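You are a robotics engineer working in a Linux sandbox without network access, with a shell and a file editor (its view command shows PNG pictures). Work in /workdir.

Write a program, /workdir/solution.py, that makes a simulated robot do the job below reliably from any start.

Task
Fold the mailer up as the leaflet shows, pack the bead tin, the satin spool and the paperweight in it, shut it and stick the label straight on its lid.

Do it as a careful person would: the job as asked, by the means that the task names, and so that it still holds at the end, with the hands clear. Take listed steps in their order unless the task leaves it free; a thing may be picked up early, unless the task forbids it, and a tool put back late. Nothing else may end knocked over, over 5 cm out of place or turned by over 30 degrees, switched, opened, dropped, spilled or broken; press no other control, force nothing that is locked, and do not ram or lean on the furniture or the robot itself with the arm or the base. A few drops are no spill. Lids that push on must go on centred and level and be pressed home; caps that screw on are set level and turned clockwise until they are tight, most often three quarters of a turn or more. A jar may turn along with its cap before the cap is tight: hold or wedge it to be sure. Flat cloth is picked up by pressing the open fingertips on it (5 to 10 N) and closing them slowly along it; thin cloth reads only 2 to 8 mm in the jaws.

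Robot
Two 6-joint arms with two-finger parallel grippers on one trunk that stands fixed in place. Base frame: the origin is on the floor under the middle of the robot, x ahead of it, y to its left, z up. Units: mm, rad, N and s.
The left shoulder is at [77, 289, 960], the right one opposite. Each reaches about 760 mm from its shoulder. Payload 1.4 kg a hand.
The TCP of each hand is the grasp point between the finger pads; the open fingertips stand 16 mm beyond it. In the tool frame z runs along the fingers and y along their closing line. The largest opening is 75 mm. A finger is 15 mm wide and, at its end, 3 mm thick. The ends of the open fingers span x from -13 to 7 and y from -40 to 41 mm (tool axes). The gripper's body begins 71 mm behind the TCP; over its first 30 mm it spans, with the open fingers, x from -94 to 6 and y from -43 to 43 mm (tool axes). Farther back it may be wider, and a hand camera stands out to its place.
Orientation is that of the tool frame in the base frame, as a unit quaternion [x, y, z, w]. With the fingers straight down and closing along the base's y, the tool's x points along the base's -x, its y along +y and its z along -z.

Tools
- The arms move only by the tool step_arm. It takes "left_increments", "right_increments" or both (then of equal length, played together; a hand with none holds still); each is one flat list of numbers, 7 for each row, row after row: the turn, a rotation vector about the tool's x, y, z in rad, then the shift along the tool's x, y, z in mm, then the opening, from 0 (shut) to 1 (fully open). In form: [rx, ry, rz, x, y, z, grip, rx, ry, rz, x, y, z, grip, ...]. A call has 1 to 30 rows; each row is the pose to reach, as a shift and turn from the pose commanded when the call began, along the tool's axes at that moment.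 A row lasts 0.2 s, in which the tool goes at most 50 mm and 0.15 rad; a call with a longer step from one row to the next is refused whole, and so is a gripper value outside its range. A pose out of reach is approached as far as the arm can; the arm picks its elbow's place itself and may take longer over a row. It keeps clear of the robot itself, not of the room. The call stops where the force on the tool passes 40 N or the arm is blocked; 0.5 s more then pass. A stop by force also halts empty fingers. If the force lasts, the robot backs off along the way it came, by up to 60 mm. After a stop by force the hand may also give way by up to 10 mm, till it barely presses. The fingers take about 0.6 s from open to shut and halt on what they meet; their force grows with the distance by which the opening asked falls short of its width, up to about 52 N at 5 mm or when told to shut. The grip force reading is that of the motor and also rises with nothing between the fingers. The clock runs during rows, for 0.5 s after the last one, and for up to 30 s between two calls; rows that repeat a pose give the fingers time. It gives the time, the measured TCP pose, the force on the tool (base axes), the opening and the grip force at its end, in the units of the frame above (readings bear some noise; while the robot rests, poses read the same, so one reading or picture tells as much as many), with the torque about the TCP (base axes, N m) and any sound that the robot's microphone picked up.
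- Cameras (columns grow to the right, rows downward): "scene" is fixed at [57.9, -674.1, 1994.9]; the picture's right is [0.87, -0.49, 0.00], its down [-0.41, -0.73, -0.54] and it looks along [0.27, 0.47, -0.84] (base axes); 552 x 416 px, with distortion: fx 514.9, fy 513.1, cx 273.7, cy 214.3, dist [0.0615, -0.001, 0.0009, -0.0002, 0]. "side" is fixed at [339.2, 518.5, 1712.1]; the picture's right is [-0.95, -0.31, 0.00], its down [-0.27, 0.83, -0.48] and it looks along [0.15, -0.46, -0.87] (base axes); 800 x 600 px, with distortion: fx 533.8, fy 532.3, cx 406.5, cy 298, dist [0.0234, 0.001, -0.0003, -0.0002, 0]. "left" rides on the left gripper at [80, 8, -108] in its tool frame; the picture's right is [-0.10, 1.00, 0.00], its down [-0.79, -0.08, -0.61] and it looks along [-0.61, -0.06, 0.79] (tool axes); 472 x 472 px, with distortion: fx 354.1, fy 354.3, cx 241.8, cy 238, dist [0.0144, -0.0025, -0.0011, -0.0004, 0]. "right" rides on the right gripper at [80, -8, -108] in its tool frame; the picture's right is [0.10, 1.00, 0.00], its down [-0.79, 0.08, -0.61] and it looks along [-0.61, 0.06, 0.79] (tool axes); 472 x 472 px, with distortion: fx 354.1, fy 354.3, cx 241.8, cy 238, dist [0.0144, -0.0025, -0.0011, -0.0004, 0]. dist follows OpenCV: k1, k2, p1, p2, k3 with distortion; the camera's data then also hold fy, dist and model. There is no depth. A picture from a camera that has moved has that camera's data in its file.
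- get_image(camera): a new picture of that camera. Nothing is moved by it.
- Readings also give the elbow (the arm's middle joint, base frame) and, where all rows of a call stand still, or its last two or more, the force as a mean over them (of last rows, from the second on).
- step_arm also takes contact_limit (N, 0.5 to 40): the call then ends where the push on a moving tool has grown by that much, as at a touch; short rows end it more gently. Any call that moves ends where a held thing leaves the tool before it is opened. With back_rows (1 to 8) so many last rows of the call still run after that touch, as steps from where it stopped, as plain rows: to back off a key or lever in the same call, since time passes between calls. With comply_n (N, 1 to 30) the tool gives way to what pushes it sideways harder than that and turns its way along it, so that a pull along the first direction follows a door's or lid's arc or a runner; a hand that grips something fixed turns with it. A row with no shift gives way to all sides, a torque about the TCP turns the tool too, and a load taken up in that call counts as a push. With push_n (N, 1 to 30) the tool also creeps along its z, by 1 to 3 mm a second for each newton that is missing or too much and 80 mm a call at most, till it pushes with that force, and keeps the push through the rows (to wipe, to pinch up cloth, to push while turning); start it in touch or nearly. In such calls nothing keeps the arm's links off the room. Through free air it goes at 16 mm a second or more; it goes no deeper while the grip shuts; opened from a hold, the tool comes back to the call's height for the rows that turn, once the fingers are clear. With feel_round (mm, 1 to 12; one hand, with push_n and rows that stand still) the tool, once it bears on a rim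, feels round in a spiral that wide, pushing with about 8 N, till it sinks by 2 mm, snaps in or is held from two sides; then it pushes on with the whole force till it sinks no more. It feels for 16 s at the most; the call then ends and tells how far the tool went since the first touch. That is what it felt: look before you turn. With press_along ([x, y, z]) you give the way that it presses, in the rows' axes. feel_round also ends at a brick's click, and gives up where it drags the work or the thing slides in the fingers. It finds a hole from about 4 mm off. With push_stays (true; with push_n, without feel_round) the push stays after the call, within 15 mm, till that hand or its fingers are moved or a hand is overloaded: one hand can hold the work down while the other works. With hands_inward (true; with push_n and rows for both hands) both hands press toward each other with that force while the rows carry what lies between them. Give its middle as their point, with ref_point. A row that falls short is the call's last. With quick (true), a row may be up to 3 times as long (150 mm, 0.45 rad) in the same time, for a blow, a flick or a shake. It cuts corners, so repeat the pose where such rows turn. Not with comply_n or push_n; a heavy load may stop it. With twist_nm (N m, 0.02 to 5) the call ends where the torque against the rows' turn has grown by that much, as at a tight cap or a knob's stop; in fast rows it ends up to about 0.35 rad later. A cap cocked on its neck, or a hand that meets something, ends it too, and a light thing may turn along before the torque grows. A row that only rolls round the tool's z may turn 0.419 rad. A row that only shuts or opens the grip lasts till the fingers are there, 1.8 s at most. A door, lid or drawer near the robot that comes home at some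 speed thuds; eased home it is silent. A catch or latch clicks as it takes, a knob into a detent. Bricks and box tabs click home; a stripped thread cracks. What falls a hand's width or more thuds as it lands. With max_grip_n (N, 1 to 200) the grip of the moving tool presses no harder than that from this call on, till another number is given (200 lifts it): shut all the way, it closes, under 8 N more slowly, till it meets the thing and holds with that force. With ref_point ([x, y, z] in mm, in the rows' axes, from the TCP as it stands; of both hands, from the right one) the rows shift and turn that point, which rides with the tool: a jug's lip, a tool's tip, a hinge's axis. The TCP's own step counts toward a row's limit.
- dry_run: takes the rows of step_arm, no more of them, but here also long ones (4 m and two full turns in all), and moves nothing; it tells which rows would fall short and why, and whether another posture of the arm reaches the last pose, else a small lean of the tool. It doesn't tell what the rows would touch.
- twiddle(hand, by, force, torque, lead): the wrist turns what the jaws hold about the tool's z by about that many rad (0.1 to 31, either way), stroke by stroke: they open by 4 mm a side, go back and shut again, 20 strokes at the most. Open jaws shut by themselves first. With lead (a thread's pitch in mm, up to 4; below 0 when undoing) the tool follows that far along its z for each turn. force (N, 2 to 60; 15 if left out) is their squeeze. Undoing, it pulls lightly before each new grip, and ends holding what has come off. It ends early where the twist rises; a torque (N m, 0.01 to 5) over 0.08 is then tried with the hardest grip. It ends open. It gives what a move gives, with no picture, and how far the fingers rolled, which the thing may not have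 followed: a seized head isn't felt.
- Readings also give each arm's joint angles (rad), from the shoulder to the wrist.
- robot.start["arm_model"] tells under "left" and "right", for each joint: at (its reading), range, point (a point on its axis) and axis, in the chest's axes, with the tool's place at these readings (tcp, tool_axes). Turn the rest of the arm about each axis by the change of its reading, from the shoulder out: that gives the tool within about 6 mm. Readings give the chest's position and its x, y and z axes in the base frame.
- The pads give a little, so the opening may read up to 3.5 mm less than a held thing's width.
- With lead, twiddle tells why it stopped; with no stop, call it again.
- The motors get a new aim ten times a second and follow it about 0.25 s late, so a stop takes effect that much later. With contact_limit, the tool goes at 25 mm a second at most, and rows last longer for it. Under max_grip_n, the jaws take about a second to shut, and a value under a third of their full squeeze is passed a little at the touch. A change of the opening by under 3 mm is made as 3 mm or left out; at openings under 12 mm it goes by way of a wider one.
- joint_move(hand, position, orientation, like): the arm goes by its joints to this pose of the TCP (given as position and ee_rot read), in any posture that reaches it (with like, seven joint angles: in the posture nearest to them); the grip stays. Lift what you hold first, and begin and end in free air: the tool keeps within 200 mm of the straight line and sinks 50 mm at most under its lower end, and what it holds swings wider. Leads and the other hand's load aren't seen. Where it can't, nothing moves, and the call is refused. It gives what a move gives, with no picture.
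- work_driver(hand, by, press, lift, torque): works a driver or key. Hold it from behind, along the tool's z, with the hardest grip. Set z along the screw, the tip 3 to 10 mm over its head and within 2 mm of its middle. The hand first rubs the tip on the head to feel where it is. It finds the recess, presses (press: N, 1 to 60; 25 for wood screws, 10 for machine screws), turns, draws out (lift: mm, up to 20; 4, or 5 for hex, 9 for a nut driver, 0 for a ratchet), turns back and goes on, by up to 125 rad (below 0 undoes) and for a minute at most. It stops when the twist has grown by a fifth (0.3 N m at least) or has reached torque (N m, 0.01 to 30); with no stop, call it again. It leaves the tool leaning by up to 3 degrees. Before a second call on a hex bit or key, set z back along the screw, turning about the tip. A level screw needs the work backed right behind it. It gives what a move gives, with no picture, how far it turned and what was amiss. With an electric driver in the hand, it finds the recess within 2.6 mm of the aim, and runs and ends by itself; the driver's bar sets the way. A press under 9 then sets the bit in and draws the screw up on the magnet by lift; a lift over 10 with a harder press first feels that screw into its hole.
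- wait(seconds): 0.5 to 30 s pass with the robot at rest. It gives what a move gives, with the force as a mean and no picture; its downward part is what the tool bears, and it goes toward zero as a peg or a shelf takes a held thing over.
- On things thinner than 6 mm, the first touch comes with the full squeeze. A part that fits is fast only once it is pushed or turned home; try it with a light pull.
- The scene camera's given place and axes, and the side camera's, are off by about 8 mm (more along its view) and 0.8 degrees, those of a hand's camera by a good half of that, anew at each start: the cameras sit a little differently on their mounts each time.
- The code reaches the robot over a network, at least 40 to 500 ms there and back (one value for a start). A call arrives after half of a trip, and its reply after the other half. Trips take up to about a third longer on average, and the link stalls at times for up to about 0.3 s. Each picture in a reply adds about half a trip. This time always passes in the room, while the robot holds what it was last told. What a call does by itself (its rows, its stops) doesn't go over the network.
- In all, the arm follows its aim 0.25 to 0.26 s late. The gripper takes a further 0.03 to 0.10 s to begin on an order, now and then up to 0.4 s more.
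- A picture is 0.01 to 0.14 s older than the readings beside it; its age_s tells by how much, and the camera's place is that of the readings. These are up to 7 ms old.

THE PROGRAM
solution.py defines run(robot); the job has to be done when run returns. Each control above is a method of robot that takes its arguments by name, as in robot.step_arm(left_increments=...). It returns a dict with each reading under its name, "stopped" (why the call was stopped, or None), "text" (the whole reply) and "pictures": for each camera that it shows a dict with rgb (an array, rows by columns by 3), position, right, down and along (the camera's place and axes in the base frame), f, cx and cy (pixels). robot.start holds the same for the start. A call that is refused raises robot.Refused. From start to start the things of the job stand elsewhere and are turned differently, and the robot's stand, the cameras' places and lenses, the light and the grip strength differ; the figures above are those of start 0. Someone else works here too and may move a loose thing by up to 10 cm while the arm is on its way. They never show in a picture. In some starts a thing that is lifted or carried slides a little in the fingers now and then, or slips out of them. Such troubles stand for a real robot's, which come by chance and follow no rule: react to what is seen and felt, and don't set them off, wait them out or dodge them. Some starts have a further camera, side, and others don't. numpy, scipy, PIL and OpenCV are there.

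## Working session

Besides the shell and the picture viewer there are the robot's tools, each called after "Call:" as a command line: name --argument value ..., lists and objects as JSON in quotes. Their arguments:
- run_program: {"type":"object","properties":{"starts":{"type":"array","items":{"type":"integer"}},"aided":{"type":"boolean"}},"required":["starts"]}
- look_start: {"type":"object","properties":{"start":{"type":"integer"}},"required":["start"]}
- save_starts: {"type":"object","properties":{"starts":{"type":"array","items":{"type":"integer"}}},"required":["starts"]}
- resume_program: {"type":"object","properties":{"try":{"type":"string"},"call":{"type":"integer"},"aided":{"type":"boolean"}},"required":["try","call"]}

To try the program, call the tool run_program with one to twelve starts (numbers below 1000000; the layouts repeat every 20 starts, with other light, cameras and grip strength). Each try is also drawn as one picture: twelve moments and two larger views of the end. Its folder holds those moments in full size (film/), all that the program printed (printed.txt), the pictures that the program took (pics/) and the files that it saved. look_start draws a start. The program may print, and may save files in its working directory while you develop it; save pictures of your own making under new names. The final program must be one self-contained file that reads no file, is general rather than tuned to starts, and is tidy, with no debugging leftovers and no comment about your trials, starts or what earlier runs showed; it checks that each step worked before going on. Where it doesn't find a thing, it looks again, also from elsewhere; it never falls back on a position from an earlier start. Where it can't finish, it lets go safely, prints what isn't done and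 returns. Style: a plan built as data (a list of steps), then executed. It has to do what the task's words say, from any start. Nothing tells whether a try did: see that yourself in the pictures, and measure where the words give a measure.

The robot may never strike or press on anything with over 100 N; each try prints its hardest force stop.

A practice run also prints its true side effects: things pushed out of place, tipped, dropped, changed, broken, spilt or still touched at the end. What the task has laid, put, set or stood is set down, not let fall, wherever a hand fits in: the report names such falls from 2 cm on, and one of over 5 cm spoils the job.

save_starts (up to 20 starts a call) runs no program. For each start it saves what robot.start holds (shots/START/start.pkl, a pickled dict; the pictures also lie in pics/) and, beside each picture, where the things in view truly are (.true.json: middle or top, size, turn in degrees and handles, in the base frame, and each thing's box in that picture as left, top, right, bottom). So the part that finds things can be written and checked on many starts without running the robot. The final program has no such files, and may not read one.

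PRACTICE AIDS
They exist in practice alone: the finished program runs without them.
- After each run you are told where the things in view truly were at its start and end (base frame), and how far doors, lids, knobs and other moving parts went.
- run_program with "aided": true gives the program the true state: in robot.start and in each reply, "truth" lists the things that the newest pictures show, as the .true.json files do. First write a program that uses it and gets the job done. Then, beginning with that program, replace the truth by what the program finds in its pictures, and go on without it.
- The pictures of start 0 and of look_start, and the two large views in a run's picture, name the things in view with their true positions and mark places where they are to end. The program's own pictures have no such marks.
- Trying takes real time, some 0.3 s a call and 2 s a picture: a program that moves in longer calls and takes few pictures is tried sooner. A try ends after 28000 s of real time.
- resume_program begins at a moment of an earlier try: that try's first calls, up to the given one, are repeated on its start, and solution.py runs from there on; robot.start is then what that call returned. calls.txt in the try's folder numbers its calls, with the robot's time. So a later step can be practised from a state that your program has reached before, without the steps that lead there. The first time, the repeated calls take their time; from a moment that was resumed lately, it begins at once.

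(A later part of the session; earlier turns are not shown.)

View /workdir/v/ova0.jpg

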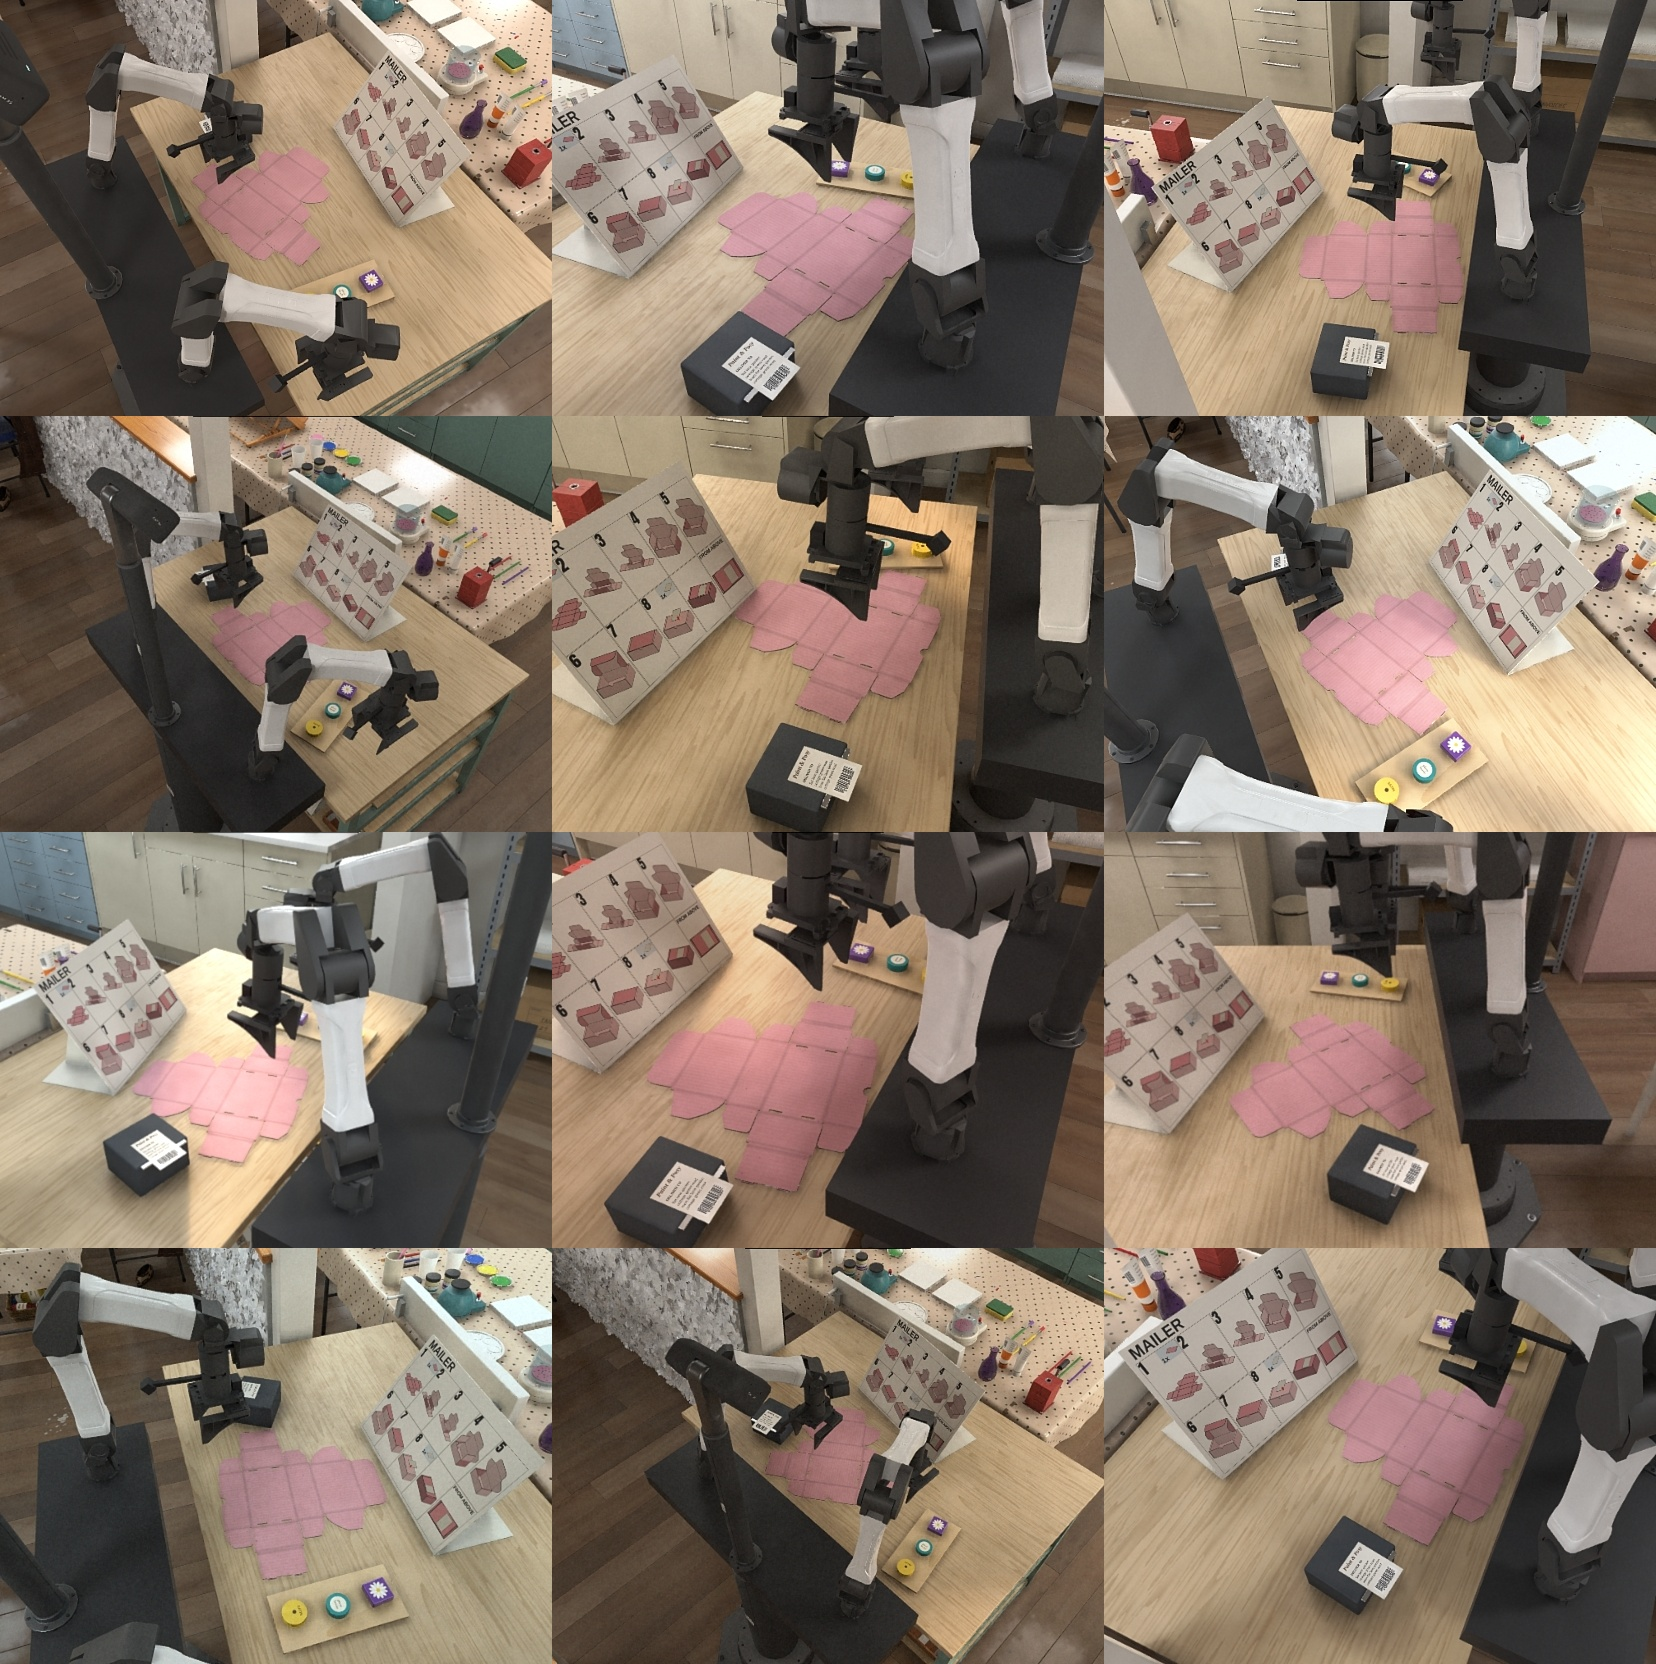

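View /workdir/v/ovb0.jpg

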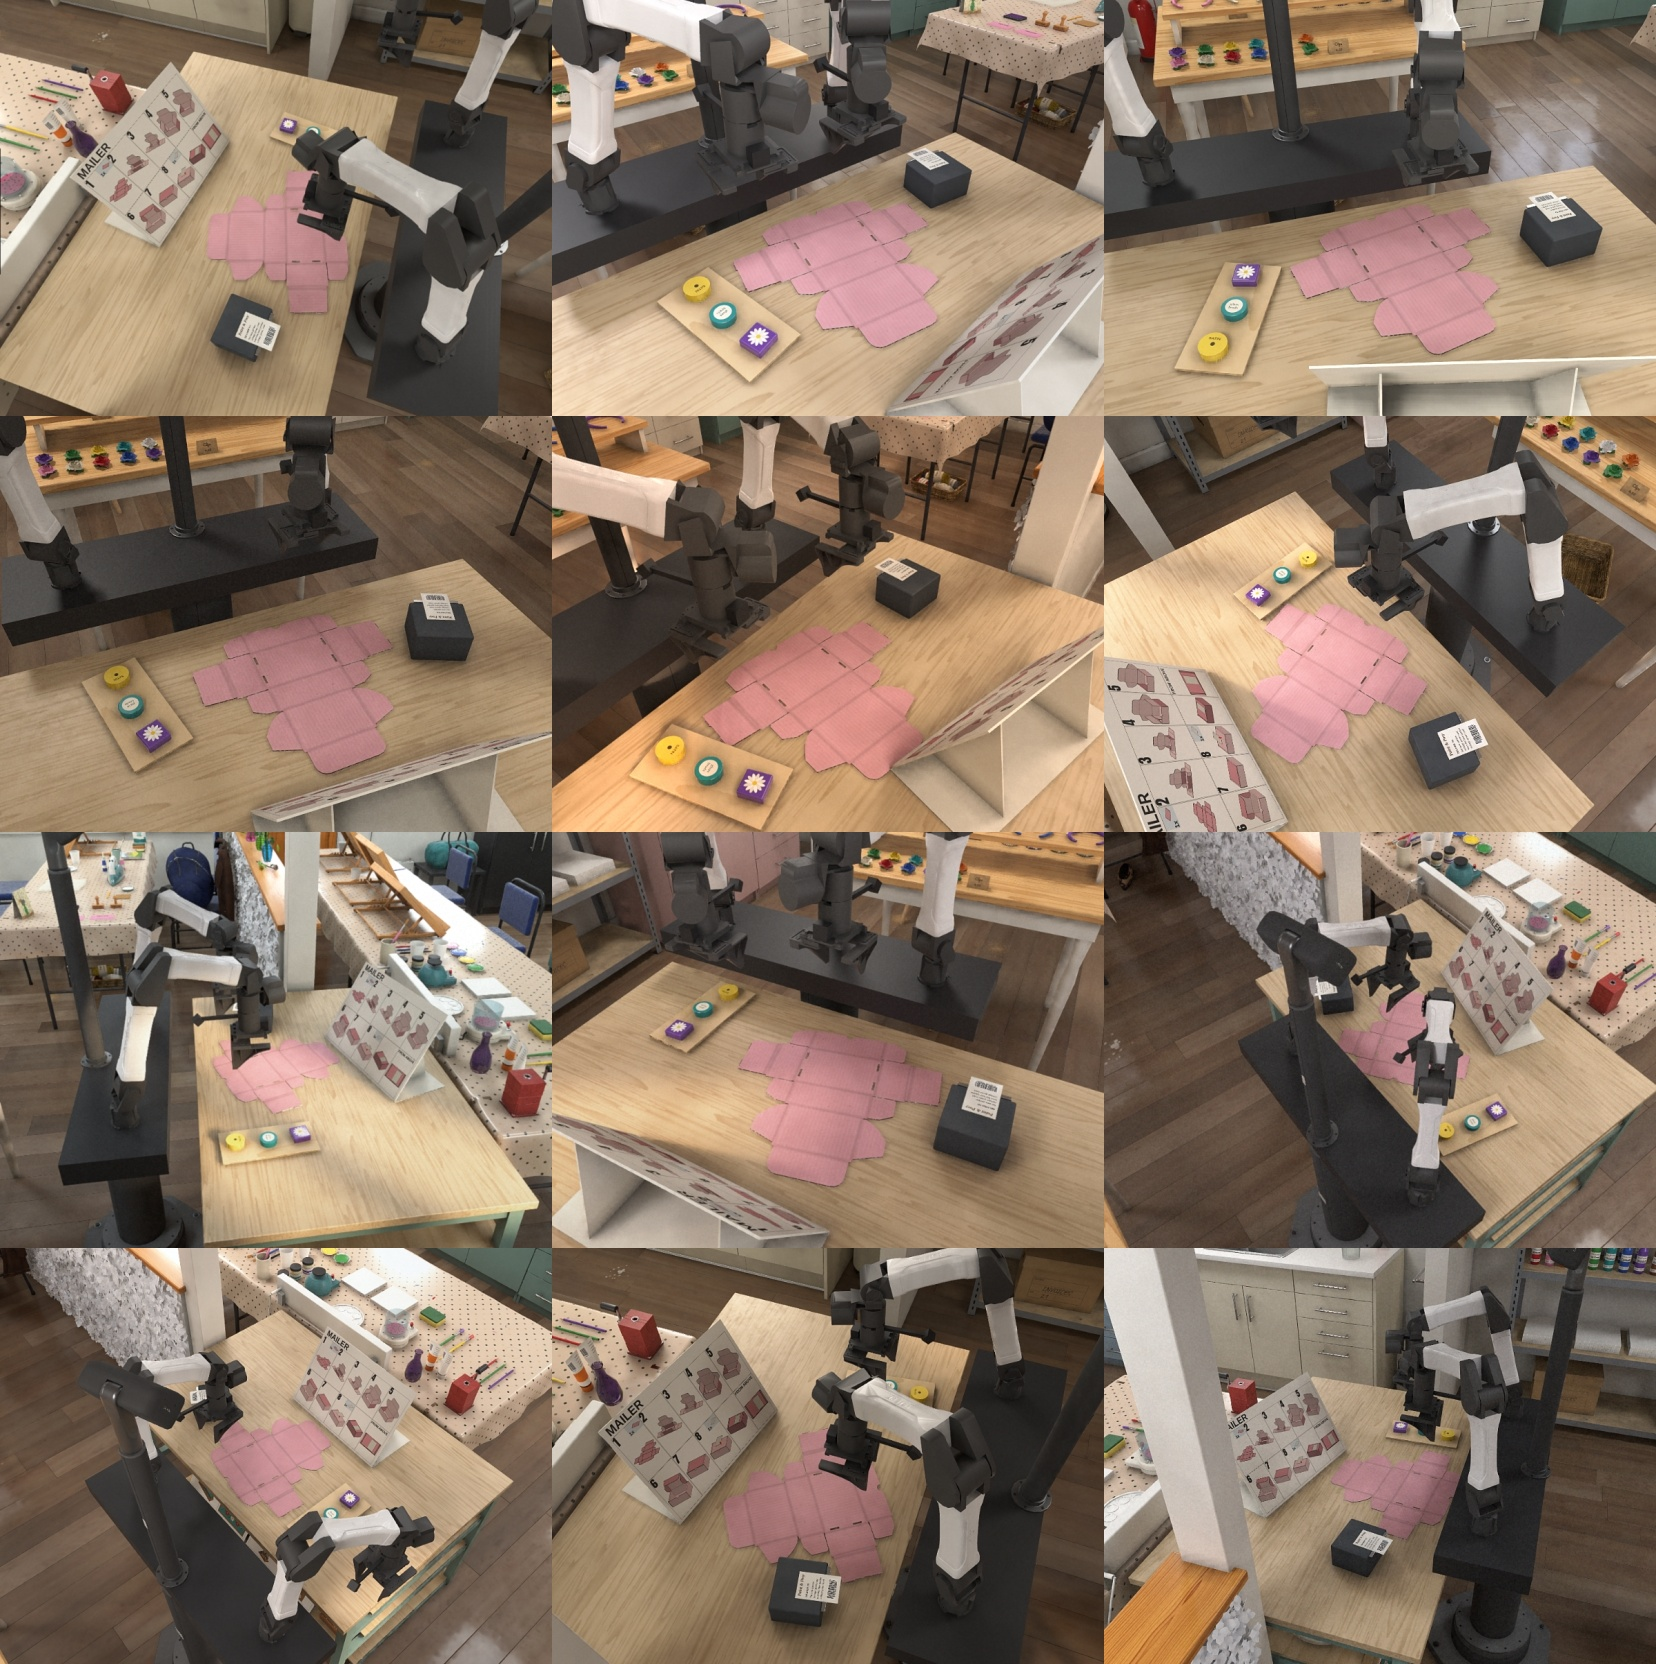

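```bash
cd /workdir; cat > hin.py <<'E'
import json,glob,pickle,numpy as np,cv2
from collections import defaultdict
D=defaultdict(list)
for s in range(20):
    d=pickle.load(open(f'shots/{s}/start.pkl','rb'))
    print(s,{c:(p['rgb'].shape[:2],round(p['f']),np.round(p['position']).tolist()) for c,p in d['pictures'].items() if c in('scene','side')},d['pictures']['left']['rgb'].shape,d['pictures']['left']['f'])
    th={}
    for f in glob.glob(f'shots/{s}/pics/*.true.json'):
        for t in json.load(open(f))['things']: th[t['name']]=t
    m=th['mailer'];a=np.radians(m['yaw']+90)
    R=np.array([[np.cos(a),np.sin(a),0],[-np.sin(a),np.cos(a),0],[0,0,1]])
    c=np.array(m['centre']);c[2]=740
    for n,t in th.items():
        if 'moves' in t:
            D[n].append(np.r_[R@(t['centre']-c),R@(t['pivot']-c),R@t['axis'],R@(t['handles'][0]-c) if 'handles' in t else [0,0,0],t['now'],t['shut_open']])
        elif n=='mailer inside': D[n].append(R@(t['top']-c))
np.set_printoptions(precision=1,suppress=True,linewidth=200)
for n,v in D.items(): print(f'{n:26s}',len(v),np.mean(v,0))
E
python3 hin.py
```

```text
0 {'scene': ((416, 552), 515, [58.0, -674.0, 1995.0]), 'side': ((600, 800), 534, [339.0, 518.0, 1712.0])} (472, 472, 3) 354.1
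1 {'scene': ((416, 552), 493, [-2.0, 753.0, 1410.0]), 'side': ((600, 800), 659, [922.0, -363.0, 1410.0])} (472, 472, 3) 354.1
2 {'scene': ((416, 552), 563, [188.0, 1118.0, 1766.0]), 'side': ((600, 800), 804, [1137.0, -110.0, 1549.0])} (472, 472, 3) 354.1
3 {'scene': ((416, 552), 563, [-372.0, -890.0, 2148.0]), 'side': ((600, 800), 744, [1078.0, -188.0, 1576.0])} (472, 472, 3) 354.1
4 {'scene': ((416, 552), 546, [261.0, 892.0, 1488.0]), 'side': ((600, 800), 710, [849.0, -440.0, 1505.0])} (472, 472, 3) 354.1
5 {'scene': ((416, 552), 475, [215.0, -548.0, 1716.0]), 'side': ((600, 800), 621, [676.0, 496.0, 1716.0])} (472, 472, 3) 354.1
6 {'scene': ((416, 552), 563, [-175.0, 906.0, 1565.0]), 'side': ((600, 800), 804, [266.0, -1441.0, 1766.0])} (472, 472, 3) 354.1
7 {'scene': ((416, 552), 539, [-3.0, 775.0, 1474.0]), 'side': ((600, 800), 672, [980.0, 498.0, 1474.0])} (472, 472, 3) 354.1
8 {'scene': ((416, 552), 472, [304.0, 972.0, 1452.0]), 'side': ((600, 800), 804, [-370.0, -684.0, 2221.0])} (472, 472, 3) 354.1
9 {'scene': ((416, 552), 480, [240.0, -480.0, 1679.0]), 'side': ((600, 800), 804, [-272.0, -711.0, 2266.0])} (472, 472, 3) 354.1
10 {'scene': ((416, 552), 563, [-381.0, -638.0, 2252.0]), 'side': ((600, 800), 804, [148.0, 777.0, 1935.0])} (472, 472, 3) 354.1
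11 {'scene': ((416, 552), 500, [202.0, 653.0, 1623.0]), 'side': ((600, 800), 804, [-19.0, 1404.0, 1868.0])} (472, 472, 3) 354.1
12 {'scene': ((416, 552), 471, [963.0, 656.0, 1414.0]), 'side': ((600, 800), 804, [123.0, -940.0, 1754.0])} (472, 472, 3) 354.1
13 {'scene': ((416, 552), 431, [360.0, -505.0, 1720.0]), 'side': ((600, 800), 804, [17.0, 897.0, 1815.0])} (472, 472, 3) 354.1
14 {'scene': ((416, 552), 563, [-255.0, 697.0, 1788.0]), 'side': ((600, 800), 622, [1024.0, -118.0, 1544.0])} (472, 472, 3) 354.1
15 {'scene': ((416, 552), 490, [546.0, -855.0, 1509.0]), 'side': ((600, 800), 767, [83.0, 537.0, 1508.0])} (472, 472, 3) 354.1
16 {'scene': ((416, 552), 563, [-316.0, -640.0, 2238.0]), 'side': ((600, 800), 804, [1010.0, -266.0, 1392.0])} (472, 472, 3) 354.1
17 {'scene': ((416, 552), 563, [62.0, 784.0, 1385.0]), 'side': ((600, 800), 746, [1093.0, 84.0, 1385.0])} (472, 472, 3) 354.1
18 {'scene': ((416, 552), 563, [-87.0, -489.0, 1946.0]), 'side': ((600, 800), 584, [461.0, 628.0, 1667.0])} (472, 472, 3) 354.1
19 {'scene': ((416, 552), 563, [40.0, 875.0, 1496.0]), 'side': ((600, 800), 757, [1046.0, -27.0, 1497.0])} (472, 472, 3) 354.1
mailer inside              20 [ 4. -0.  3.]
mailer left front ear      19 [-84.  108.8   1.1 -86.   85.    1.1   1.   -0.    0.  -80.  127.    1.1   0.   90.    0. ]
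mailer front wall          17 [-85.2   0.2   1.  -54.1   0.    1.    0.    1.    0.    0.    0.    0.    0.   90.    0. ]
mailer left outer wall     19 [  0.3 120.    1.1   0.2  88.4   1.1   1.   -0.    0.    0.    0.    0.    0.   90.    0. ]
mailer left wall top       17 [  0.4 154.7   1.1   0.4 151.3   1.1   1.   -0.    0.    0.    0.    0.    0.   90.    0. ]
mailer left inner wall     15 [  0.5 189.2   1.1   0.5 158.    1.1   1.   -0.    0.    0.5 212.3   1.1   0.   90.    0. ]
mailer left back ear       11 [ 84.5 108.3   1.   86.6  84.4   1.    1.   -0.    0.   80.8 126.5   1.    0.   90.    0. ]
mailer back wall           15 [85.6 -0.2  1.  53.9 -0.3  1.  -0.  -1.   0.   0.   0.   0.   0.  90.   0. ]
mailer right front ear     16 [ -84.3 -108.4    1.1  -86.5  -84.7    1.1   -1.     0.     0.   -80.5 -126.7    1.1    0.    90.     0. ]
mailer right outer wall    16 [  -0.1 -120.     1.1   -0.1  -88.3    1.1   -1.     0.     0.     0.     0.     0.     0.    90.     0. ]
mailer right wall top      14 [  -0.1 -154.9    1.1   -0.2 -151.2    1.1   -1.     0.     0.     0.     0.     0.     0.    90.     0. ]
mailer right inner wall    9 [   0.1 -189.4    1.1    0.3 -158.1    1.1   -1.    -0.     0.     0.3 -212.3    1.1   -0.    90.     0. ]
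mailer right back ear      7 [  84.2 -108.7    1.1   86.2  -84.9    1.    -1.     0.     0.    80.3 -126.7    1.1    0.    90.     0. ]
mailer lid                 2 [169.5  -0.1   1.  117.1   0.3   1.   -0.   -1.    0.    0.    0.    0.    0.   90.    0. ]
mailer left lid wing       2 [169.9 100.3   1.  167.7  76.8   1.    1.   -0.    0.  180.5 122.8   1.    0.   90.    0. ]
mailer right lid wing      2 [ 170.4 -100.2    1.   168.5  -76.3    1.    -1.    -0.     0.   180.8 -122.6    1.     0.    90.     0. ]
```

```bash
cd /workdir; python3 -c "
import importlib
for m in 'numpy scipy PIL cv2 matplotlib skimage sklearn torch numba'.split():
    try: print(m,importlib.import_module(m).__version__)
    except Exception as e: print(m,'no')
"; which gcc g++ ffmpeg
mkdir -p dev; cat > dev/lib0.py <<'E'
import numpy as np, cv2, pickle, time
from scipy.spatial.transform import Rotation as Rot, Slerp
np.set_printoptions(precision=1, suppress=True, linewidth=200)
DOWN = np.diag([-1.0, 1.0, -1.0])
def rz(d): return Rot.from_euler('z', d, degrees=True).as_matrix()
def ry(d): return Rot.from_euler('y', d, degrees=True).as_matrix()
def rx(d): return Rot.from_euler('x', d, degrees=True).as_matrix()
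def rotvec(R): return Rot.from_matrix(R).as_rotvec()
class Bot:
    def __init__(s, robot):
        s.r = robot; s.last = robot.start; s.log=[robot.start]
        s.cmd = {h: s.pose(h) for h in ('left', 'right')}
        s.grip = {h: min(1,s.last[h+'_opening']/75) for h in s.cmd}
    def pose(s, h):
        return np.array(s.last[h + '_position'], float), Rot.from_quat(s.last[h + '_ee_rot']).as_matrix()
    def path(s, h, pts, speed=30, turn=0.12):
        p0, R0 = s.cmd[h]; g0=s.grip[h]; out=[]
        for pt in pts:
            p, R, g = (list(pt)+[None,None])[:3]
            p = p0 if p is None else np.array(p, float); R = R0 if R is None else R; g = g0 if g is None else g
            rv = rotvec(R0.T @ R)
            n = max(1, int(np.ceil(max(np.linalg.norm(p - p0) / speed, np.linalg.norm(rv) / turn))))
            for i in range(1, n + 1):
                out.append((p0 + (p - p0) * i / n, R0 @ Rot.from_rotvec(rv * i / n).as_matrix(), g))
            p0, R0, g0 = p, R, g
        return out
    def play(s, paths, **kw):
        n = max(len(p) for p in paths.values())
        for a in range(0, n, 30):
            args = {}; end={}
            for h, P in paths.items():
                P = (P + [P[-1]] * n)[a:min(n, a + 30)]
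                p0, R0 = s.cmd[h]
                args[h + '_increments'] = [float(v) for p, R, g in P for v in (*rotvec(R0.T @ R), *(R0.T @ (p - p0)), g)]
                end[h]=P[-1]
            s.last = s.r.step_arm(**args, **kw); s.log.append(s.last)
            for h,(p,R,g) in end.items(): s.cmd[h]=(p,R); s.grip[h]=g
            if s.last['stopped']:
                print('STOPPED', s.last['stopped'])
                for h in paths: s.cmd[h]=s.pose(h)
                break
        return s.last
    def move(s, h, *pts, speed=30, turn=0.12, **kw):
        return s.play({h: s.path(h, pts, speed, turn)}, **kw)
    def show(s,h,tag=''):
        p,R=s.pose(h);pc,Rc=s.cmd[h]
        print(tag,h,'t',s.last['t'],'p',p,'err',p-pc,'rerr',np.degrees(rotvec(R@Rc.T)),'F',s.last[h+'_contact_force'],'open',s.last[h+'_opening'],s.last[h+'_finger_force'],'q',s.last[h+'_joint angles'])
    def pic(s,c):
        r=s.r.get_image(camera=c); s.log.append(r); return r
    def dump(s,name='log.pkl'):
        pickle.dump(s.log,open(name,'wb'))
E
cat > dev/e1.py <<'E'
def run(robot):
    b=Bot(robot)
    print([k for k in dir(robot) if not k.startswith('_')])
    print(robot.start.get('truth'))
    r=b.move('left',([400,130,1000],rz(20)@ry(-25)@DOWN)); b.show('left')
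    print(r['text']); print(list(r), list(r['pictures']))
    r=b.pic('left'); print(r['text']); print(list(r))
    b.move('left',([520,150,1020],rz(20)@ry(-25)@DOWN,0)); b.show('left')
    b.pic('left')
    b.move('left',([500,200,1000],rz(20)@ry(-15)@DOWN,1)); b.show('left')
    b.pic('left')
    b.move('left',([540,100,1000],rz(20)@ry(-15)@DOWN,1)); b.show('left')
    b.pic('left')
    b.move('left',([380,80,930],rz(20)@ry(30)@DOWN,1)); b.show('left')
    b.pic('left')
    b.move('left',([560,130,930],rz(20)@ry(30)@DOWN,1)); b.show('left')
    b.pic('left')
    b.move('left',([400,380,900],DOWN,1)); b.show('left')
    b.pic('left')
    b.move('left',([380,380,850],ry(-20)@DOWN,1)); b.show('left')
    b.pic('left')
    b.move('left',([380,480,1000],DOWN,1)); b.show('left')
    b.pic('side');r=b.pic('scene')
    print(r.get('truth'))
    b.dump()
E
cat dev/lib0.py dev/e1.py > solution.py
```

```text
numpy 2.3.5
scipy 1.16.1
PIL 12.3.0
cv2 4.12.0
matplotlib no
skimage no
sklearn no
torch no
numba nowhich: no gcc in (/usr/local/sbin:/usr/local/bin:/usr/sbin:/usr/bin:/sbin:/bin)
which: no g++ in (/usr/local/sbin:/usr/local/bin:/usr/sbin:/usr/bin:/sbin:/bin)
which: no ffmpeg in (/usr/local/sbin:/usr/local/bin:/usr/sbin:/usr/bin:/sbin:/bin)
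```

Call:
run_program --starts '[0]' --aided true

```text
start 0: the program ran to its end; ended at 14 s after 19 calls; force stops 0; side effects: none; picture: runs/002_start0/film.png
truly, at the start (base frame, mm): mailer middle [403.0, 73.0, 741.0], turned -71.0 degrees; bead tin middle [478.0, -280.0, 758.0], turned -98.0 degrees; mailer inside top [407.0, 75.0, 743.0], turned -71.0 degrees; satin spool middle [392.0, -260.0, 758.0], turned -98.0 degrees; paperweight middle [565.0, -287.0, 758.0], turned -92.0 degrees; label middle [434.0, 377.0, 815.0], turned -93.0 degrees; mailer left front ear middle [289.0, 150.0, 741.0], turned to -0.0 degrees (shut 90.0, open 0.0); mailer front wall middle [322.0, 46.0, 741.0], turned to 0.0 degrees (shut 90.0, open 0.0); mailer left outer wall middle [365.0, 187.0, 741.0], turned to -0.0 degrees (shut 90.0, open 0.0); mailer left wall top middle [354.0, 220.0, 741.0], turned to 0.0 degrees (shut 90.0, open 0.0); mailer left inner wall middle [343.0, 253.0, 741.0], turned to 0.0 degrees (shut 90.0, open 0.0); mailer left back ear middle [448.0, 203.0, 741.0], turned to 0.0 degrees (shut 90.0, open 0.0); mailer back wall middle [484.0, 101.0, 741.0], turned to -0.0 degrees (shut 90.0, open 0.0); mailer right front ear middle [358.0, -56.0, 741.0], turned to -0.0 degrees (shut 90.0, open 0.0); mailer right outer wall middle [441.0, -40.0, 741.0], turned to -0.0 degrees (shut 90.0, open 0.0); mailer right wall top middle [452.0, -73.0, 741.0], turned to 0.0 degrees (shut 90.0, open 0.0)
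truly, at the end (base frame, mm): mailer middle [403.0, 73.0, 741.0], turned -71.0 degrees; bead tin middle [478.0, -280.0, 758.0], turned -98.0 degrees; mailer inside top [407.0, 75.0, 743.0], turned -71.0 degrees; satin spool middle [392.0, -260.0, 758.0], turned -98.0 degrees; paperweight middle [565.0, -287.0, 758.0], turned -92.0 degrees; label middle [434.0, 377.0, 815.0], turned -93.0 degrees; label feeder middle [472.0, 375.0, 777.0], turned -93.0 degrees; order picking board middle [478.0, -275.0, 744.0], turned -98.0 degrees; mailer left inner wall middle [343.0, 253.0, 741.0], turned to 0.0 degrees (shut 90.0, open 0.0); mailer left wall top middle [354.0, 220.0, 741.0], turned to 0.0 degrees (shut 90.0, open 0.0); mailer left outer wall middle [365.0, 187.0, 741.0], turned to -0.0 degrees (shut 90.0, open 0.0); mailer left back ear middle [448.0, 203.0, 741.0], turned to 0.0 degrees (shut 90.0, open 0.0)
truly, parts that move: mailer left front ear turns from 90 (shut) to 0 (open) degrees: -0 at the start, -0 to -0 on the way, -0 at the end; mailer front wall turns from 90 (shut) to 0 (open) degrees: 0 at the start, 0 to 0 on the way, 0 at the end; mailer left outer wall turns from 90 (shut) to 0 (open) degrees: -0 at the start, -0 to -0 on the way, -0 at the end; mailer left wall top turns from 90 (shut) to 0 (open) degrees: 0 at the start, 0 to 0 on the way, 0 at the end; mailer left inner wall turns from 90 (shut) to 0 (open) degrees: 0 at the start, 0 to 0 on the way, 0 at the end; mailer left back ear turns from 90 (shut) to 0 (open) degrees: 0 at the start, 0 to 0 on the way, 0 at the end; mailer back wall turns from 90 (shut) to 0 (open) degrees: -0 at the start, -0 to -0 on the way, -0 at the end; mailer right front ear turns from 90 (shut) to 0 (open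) degrees: -0 at the start, -0 to -0 on the way, -0 at the end
.5 -35.   -0.2] F [-0.3, -0.5, 0.0] open 74.9 0.0 q [0.248, 0.749, 0.0, 0.766, 1.52, 1.637, 0.59]
 left t 10.3 p [344.4 441.8 918.7] err [-55.6  61.8  18.7] rerr [ 12.1 -34.7   0.5] F [2.8, 0.1, 0.0] open 74.9 0.1 q [-0.438, -0.199, 0.0, 2.344, 0.356, 1.511, -0.41]
 left t 11.6 p [357.1 452.7 869.3] err [-22.9  72.7  19.3] rerr [ 12.3 -35.    0.2] F [-2.6, -3.7, 0.6] open 74.9 0.1 q [-0.567, -0.127, 0.0, 2.742, -0.424, 1.271, -0.45]
 left t 13.8 p [ 264.1  519.6 1007.2] err [-115.9   39.6    7.2] rerr [ 12.2 -35.1   0.1] F [0.0, -2.3, -2.1] open 74.9 0.0 q [-0.902, -0.298, 0.0, 2.051, 0.82, 1.241, -0.803]
[{'name': 'mailer', 'centre': [403.0, 73.0, 741.0], 'size': [176.0, 108.0, 3.0], 'yaw': -71.0, 'tilt': 0, 'foot_top_z': [740.0, 743.0]}, {'name': 'bead tin', 'centre': [478.0, -280.0, 758.0], 'size': [48.0, 48.0, 18.0], 'yaw': -98.0, 'tilt': 0, 'foot_top_z': [749.0, 767.0]}, {'name': 'mailer inside', 'top': [407.0, 75.0, 743.0], 'size': [132.0, 81.0], 'yaw': -71.0}, {'name': 'satin spool', 'centre': [392.0, -260.0, 758.0], 'size': [50.0, 50.0, 18.0], 'yaw': -98.0, 'tilt': 0, 'foot_top_z': [749.0, 767.0]}, {'name': 'paperweight', 'centre': [565.0, -287.0, 758.0], 'size': [48.0, 48.0, 18.0], 'yaw': -92.0, 'tilt': 0, 'foot_top_z': [749.0, 767.0]}, {'name': 'label', 'centre': [434.0, 377.0, 815.0], 'size': [60.0, 90.0, 0.0], 'yaw': -93.0, 'tilt': 0, 'foot_top_z': [814.0, 816.0]}, {'name': 'label feeder', 'centre': [472.0, 375.0, 777.0], 'size': [120.0, 118.0, 75.0], 'yaw': -93.0, 'tilt': 0, 'foot_top_z': [740.0, 815.0]}, {'name': 'order picking board', 'centre': [478.0, -275.0, 744.0], 'size': [120.0, 260.0, 9.0], 'yaw': -98.0, 'tilt': 0, 'foot_top_z': [740.0, 749.0]}, {'name': 'mailer left inner wall', 'centre':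 [343.0, 253.0, 741.0], 'handles': [[336.0, 275.0, 741.0]], 'moves': 'turns', 'axis': [0.95, 0.32, 0.0], 'pivot': [353.0, 223.0, 741.0], 'now': 0.0, 'shut_open': [90.0, 0.0]}, {'name': 'mailer left wall top', 'centre': [354.0, 220.0, 741.0], 'moves': 'turns', 'axis': [0.95, 0.32, 0.0], 'pivot': [355.0, 217.0, 741.0], 'now': 0.0, 'shut_open': [90.0, 0.0]}, {'name': 'mailer left outer wall', 'centre': [365.0, 187.0, 741.0], 'moves': 'turns', 'axis': [0.95, 0.32, 0.0], 'pivot': [375.0, 157.0, 741.0], 'now': -0.0, 'shut_open': [90.0, 0.0]}, {'name': 'mailer left back ear', 'centre': [448.0, 203.0, 741.0], 'handles': [[439.0, 219.0, 741.0]], 'moves': 'turns', 'axis': [0.95, 0.32, 0.0], 'pivot': [458.0, 181.0, 741.0], 'now': 0.0, 'shut_open': [90.0, 0.0]}]
```

```bash
cd /workdir; ls -R runs/002_start0 | head -80; cat runs/002_start0/calls.txt; cut -c1-400 runs/002_start0/printed.txt
```

```text
runs/002_start0:
calls.txt
film
film.png
log.pkl
pics
printed.txt
solution.py

runs/002_start0/film:
00_0s.png
01_0s.png
02_5s.png
03_5s.png
04_5s.png
05_12s.png
06_12s.png
07_14s.png
08_14s.png
09_14s.png
10_14s.png
11_14s.png

runs/002_start0/pics:
000_left.json
000_left.png
000_right.json
000_right.png
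000_scene.json
000_scene.png
000_side.json
000_side.png
002_left.json
002_left.png
004_left.json
004_left.png
006_left.json
006_left.png
009_left.json
009_left.png
011_left.json
011_left.png
013_left.json
013_left.png
015_left.json
015_left.png
018_left.json
018_left.png
020_side.json
020_side.png
021_scene.json
021_scene.png
1 1.6 s step_arm
2 1.7 s get_image
3 3.4 s step_arm
4 3.4 s get_image
5 4.5 s step_arm
6 4.6 s get_image
7 5.4 s step_arm
8 5.5 s get_image
9 6.6 s step_arm
10 6.7 s get_image
11 7.5 s step_arm
12 7.6 s get_image
13 10.3 s step_arm
14 10.4 s get_image
15 11.6 s step_arm
16 11.7 s get_image
17 13.8 s step_arm
18 13.8 s get_image
19 14.0 s get_image
['Refused', 'start']
[{'name': 'mailer', 'centre': [403.0, 73.0, 741.0], 'size': [176.0, 108.0, 3.0], 'yaw': -71.0, 'tilt': 0, 'foot_top_z': [740.0, 743.0]}, {'name': 'bead tin', 'centre': [478.0, -280.0, 758.0], 'size': [48.0, 48.0, 18.0], 'yaw': -98.0, 'tilt': 0, 'foot_top_z': [749.0, 767.0]}, {'name': 'mailer inside', 'top': [407.0, 75.0, 743.0], 'size': [132.0, 81.0], 'yaw': -71.0}, {'name': 'satin spool', 'centre
 left t 1.6 p [398.  129.  999.1] err [-2.  -1.  -0.9] rerr [ 0.   0.5 -0.4] F [5.1, -4.1, 2.6] open 74.9 0.0 q [0.529, 0.262, 0.0, 1.452, 1.145, 1.897, 0.824]
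t: 1.6
left_position: [398.0, 129.0, 999.1]
left_ee_rot: [-0.166, 0.963, 0.038, 0.209]
left_contact_force: [5.1, -4.1, 2.6]
left_wrist_torque: [0.07, 0.06, -0.06]
left_opening: 74.9
left_finger_force: 0.0
left_joint angles: [0.529, 0.262, 0.0, 1.452, 1.145, 1.897, 0.824]
left_elbow: [136.0, 255.0, 1215.0]
right_position: [250.3, -477.9, 975.5]
right_ee_rot: [0.0, 1.0, -0.007, 0.001]
right_contact_force: [-0.4, -0.3, 1.5]
right_wrist_torque: [-0.01, -0.02, -0.03]
right_opening: 74.9
right_finger_force: 0.1
right_joint angles: [-0.644, 0.075, 0.0, 1.765, 1.292, 1.581, -0.644]
right_elbow: [91.9, -324.1, 1222.9]
left joints allow a turn about the tool's z of: [2.967, -1.222]
chest position: [0.0, -0.0, 960.1]
chest axes: [[1.0, 0.0, 0.0], [0.0, 1.0, 0.0], [0.0, 0.0, 1.0]]
['stopped', 'text', 't', 'left_position', 'left_ee_rot', 'left_contact_force', 'left_wrist_torque', 'left_opening', 'left_finger_force', 'left_joint angles', 'left_elbow', 'right_position', 'right_ee_rot', 'right_contact_force', 'right_wrist_torque', 'right_opening', 'right_finger_force', 'right_joint angles', 'right_elbow', "left joints allow a turn about the tool's z of", 'chest position', 'ches
taken
['stopped', 'text', 'taken', 'truth', 'pictures']
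 left t 3.4 p [ 520.4  150.9 1021.4] err [0.4 0.9 1.4] rerr [ 0.1 -0.3  0.2] F [-9.9, 3.6, -5.4] open 0.0 39.9 q [0.354, 0.819, 0.0, 0.497, 1.48, 1.852, 0.658]
 left t 4.5 p [501.5 200.9 996.2] err [ 1.5  0.9 -3.8] rerr [0.3 0.5 0.1] F [-8.5, 2.0, -4.9] open 74.9 0.1 q [0.222, 0.759, 0.0, 0.691, 1.478, 1.716, 0.557]
 left t 5.4 p [ 506.6  184.4 1001.7] err [-33.4  84.4   1.7] rerr [-0.1 -0.5 -0.2] F [-9.1, 3.0, -3.7] open 74.9 0.0 q [0.253, 0.824, 0.0, 0.552, 1.539, 1.719, 0.585]
 left t 6.6 p [473.8 181.1 983. ] err [ 93.8 101.1  53. ] rerr [ 12.3 -35.2  -0.3] F [6.0, -2.0, 3.7] open 74.9 0.1 q [0.25, 0.749, 0.0, 0.766, 1.52, 1.637, 0.59]
 left t 7.5 p [473.9 181.4 982.7] err [-86.1  51.4  52.7] rerr [ 12.5 -35.   -0.2] F [-0.3, -0.5, 0.0] open 74.9 0.0 q [0.248, 0.749, 0.0, 0.766, 1.52, 1.637, 0.59]
 left t 10.3 p [344.4 441.8 918.7] err [-55.6  61.8  18.7] rerr [ 12.1 -34.7   0.5] F [2.8, 0.1, 0.0] open 74.9 0.1 q [-0.438, -0.199, 0.0, 2.344, 0.356, 1.511, -0.41]
 left t 11.6 p [357.1 452.7 869.3] err [-22.9  72.7  19.3] rerr [ 12.3 -35.    0.2] F [-2.6, -3.7, 0.6] open 74.9 0.1 q [-0.567, -0.127, 0.0, 2.742, -0.424, 1.271, -0.45]
 left t 13.8 p [ 264.1  519.6 1007.2] err [-115.9   39.6    7.2] rerr [ 12.2 -35.1   0.1] F [0.0, -2.3, -2.1] open 74.9 0.0 q [-0.902, -0.298, 0.0, 2.051, 0.82, 1.241, -0.803]
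[{'name': 'mailer', 'centre': [403.0, 73.0, 741.0], 'size': [176.0, 108.0, 3.0], 'yaw': -71.0, 'tilt': 0, 'foot_top_z': [740.0, 743.0]}, {'name': 'bead tin', 'centre': [478.0, -280.0, 758.0], 'size': [48.0, 48.0, 18.0], 'yaw': -98.0, 'tilt': 0, 'foot_top_z': [749.0, 767.0]}, {'name': 'mailer inside', 'top': [407.0, 75.0, 743.0], 'size': [132.0, 81.0], 'yaw': -71.0}, {'name': 'satin spool', 'centre
```

View /workdir/runs/002_start0/film.png

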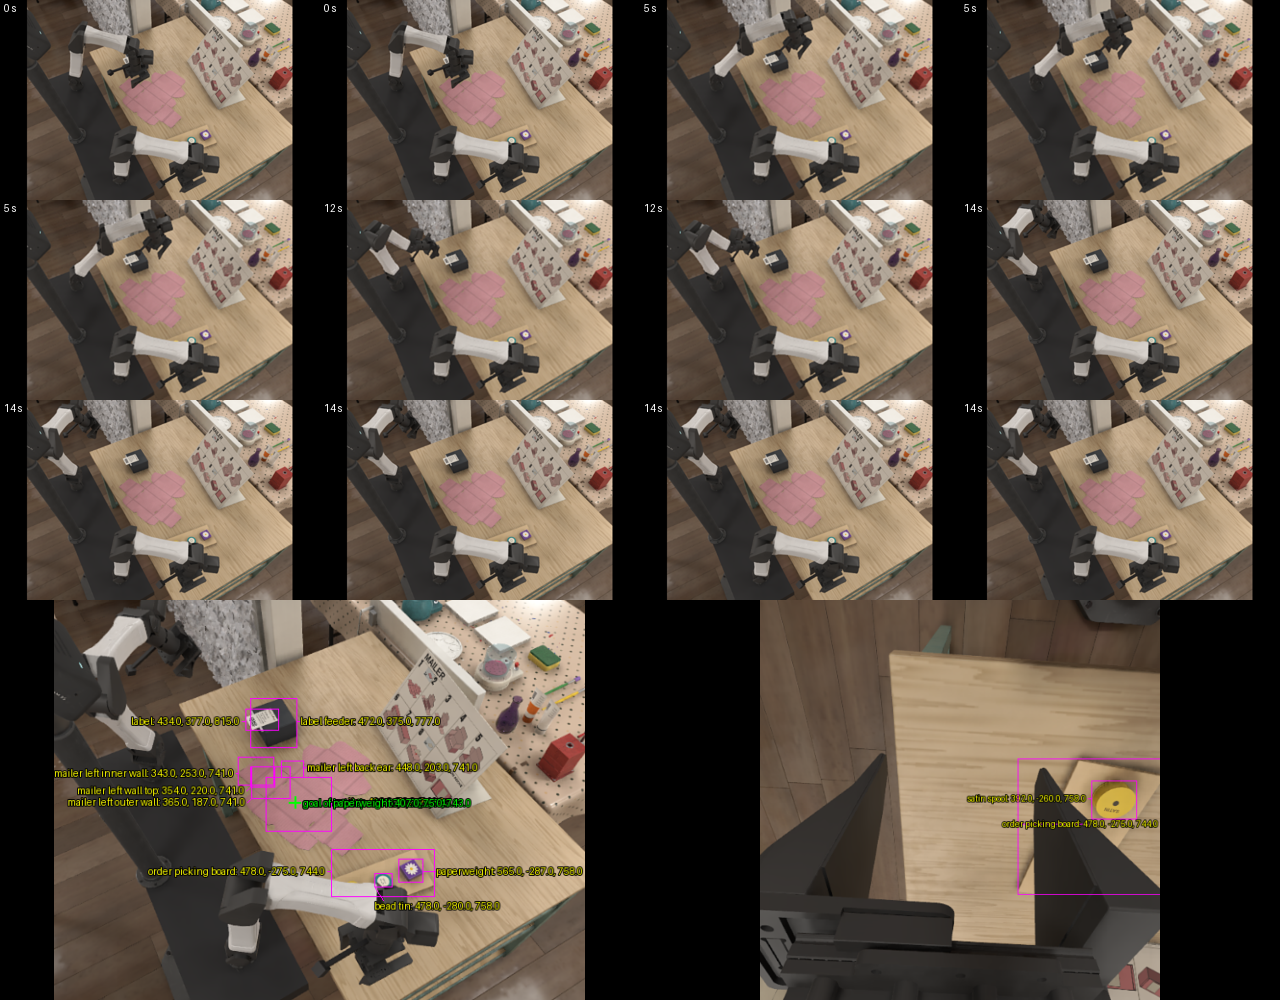

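```bash
cd /workdir; cat > dev/mont.py <<'E'
import sys,cv2,numpy as np,glob
# mont.py out cols scale files...
out,cols,sc=sys.argv[1],int(sys.argv[2]),float(sys.argv[3]); fs=sys.argv[4:]
ims=[cv2.imread(f) for f in fs]
h=int(ims[0].shape[0]*sc);w=int(ims[0].shape[1]*sc)
L=[]
for f,i in zip(fs,ims):
    k=min(h/i.shape[0],w/i.shape[1]); j=cv2.resize(i,None,fx=k,fy=k,interpolation=cv2.INTER_CUBIC if k>1 else cv2.INTER_AREA)[:h,:w]
    c=np.zeros((h,w,3),np.uint8);c[:j.shape[0],:j.shape[1]]=j
    cv2.putText(c,f.split('/')[-1][:-4],(3,14),0,0.5,(0,255,255),1);L.append(c)
while len(L)%cols:L.append(L[0]*0)
cv2.imwrite(out,np.vstack([np.hstack(L[i:i+cols]) for i in range(0,len(L),cols)]),[cv2.IMWRITE_JPEG_QUALITY,92])
E
python3 dev/mont.py v/m.jpg 3 1 runs/002_start0/pics/0{02,04,06,09,11,13}_left.png; python3 -c "
import pickle
L=pickle.load(open('runs/002_start0/log.pkl','rb'))
for i in (7,9): print(L[i]['text'],L[i]['stopped'],'\n')
"
```

```text
t: 5.4
left_position: [506.6, 184.4, 1001.7]
left_ee_rot: [-0.171, 0.976, 0.021, 0.133]
left_contact_force: [-9.1, 3.0, -3.7]
left_wrist_torque: [0.01, -0.02, -0.01]
left_opening: 74.9
left_finger_force: 0.0
left_joint angles: [0.253, 0.824, 0.0, 0.552, 1.539, 1.719, 0.585]
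left_elbow: [267.0, 246.2, 1139.0]
left hand out of reach, approached as far as the arm can: row 1 (row 1: joint 4 at its end (1 is at the shoulder); short by 10.0 mm and 0.0 rad)
right_position: [250.2, -478.0, 975.5]
right_ee_rot: [0.0, 1.0, -0.007, 0.001]
right_contact_force: [0.8, 0.2, -0.1]
right_wrist_torque: [0.01, 0.0, 0.0]
right_opening: 74.9
right_finger_force: 0.1
right_joint angles: [-0.644, 0.075, 0.0, 1.765, 1.292, 1.581, -0.644]
right_elbow: [91.9, -324.1, 1222.9]
left joints allow a turn about the tool's z of: [0.0, -1.396]
chest position: [0.0, -0.0, 960.1]
chest axes: [[1.0, 0.0, 0.0], [0.0, 1.0, 0.0], [0.0, 0.0, 1.0]] None 

t: 6.6
left_position: [473.8, 181.1, 983.0]
left_ee_rot: [-0.17, 0.983, 0.008, 0.063]
left_contact_force: [6.0, -2.0, 3.7]
left_wrist_torque: [-0.02, 0.03, 0.01]
left_opening: 74.9
left_finger_force: 0.1
left_joint angles: [0.25, 0.749, 0.0, 0.766, 1.52, 1.637, 0.59]
left_elbow: [253.1, 251.0, 1153.0]
left hand out of reach, approached as far as the arm can: row 2 (row 2: joint 4 at its end (1 is at the shoulder); short by 15.0 mm and 0.087 rad)
right_position: [250.2, -478.1, 975.5]
right_ee_rot: [0.0, 1.0, -0.007, 0.001]
right_contact_force: [0.8, 0.6, 0.4]
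right_wrist_torque: [-0.02, 0.02, 0.03]
right_opening: 74.9
right_finger_force: 0.0
right_joint angles: [-0.646, 0.075, 0.0, 1.765, 1.292, 1.581, -0.646]
right_elbow: [91.9, -324.1, 1222.9]
left joints allow a turn about the tool's z of: [0.175, -1.396]
chest position: [0.0, -0.0, 960.1]
chest axes: [[1.0, 0.0, 0.0], [0.0, 1.0, 0.0], [0.0, 0.0, 1.0]] None 
```

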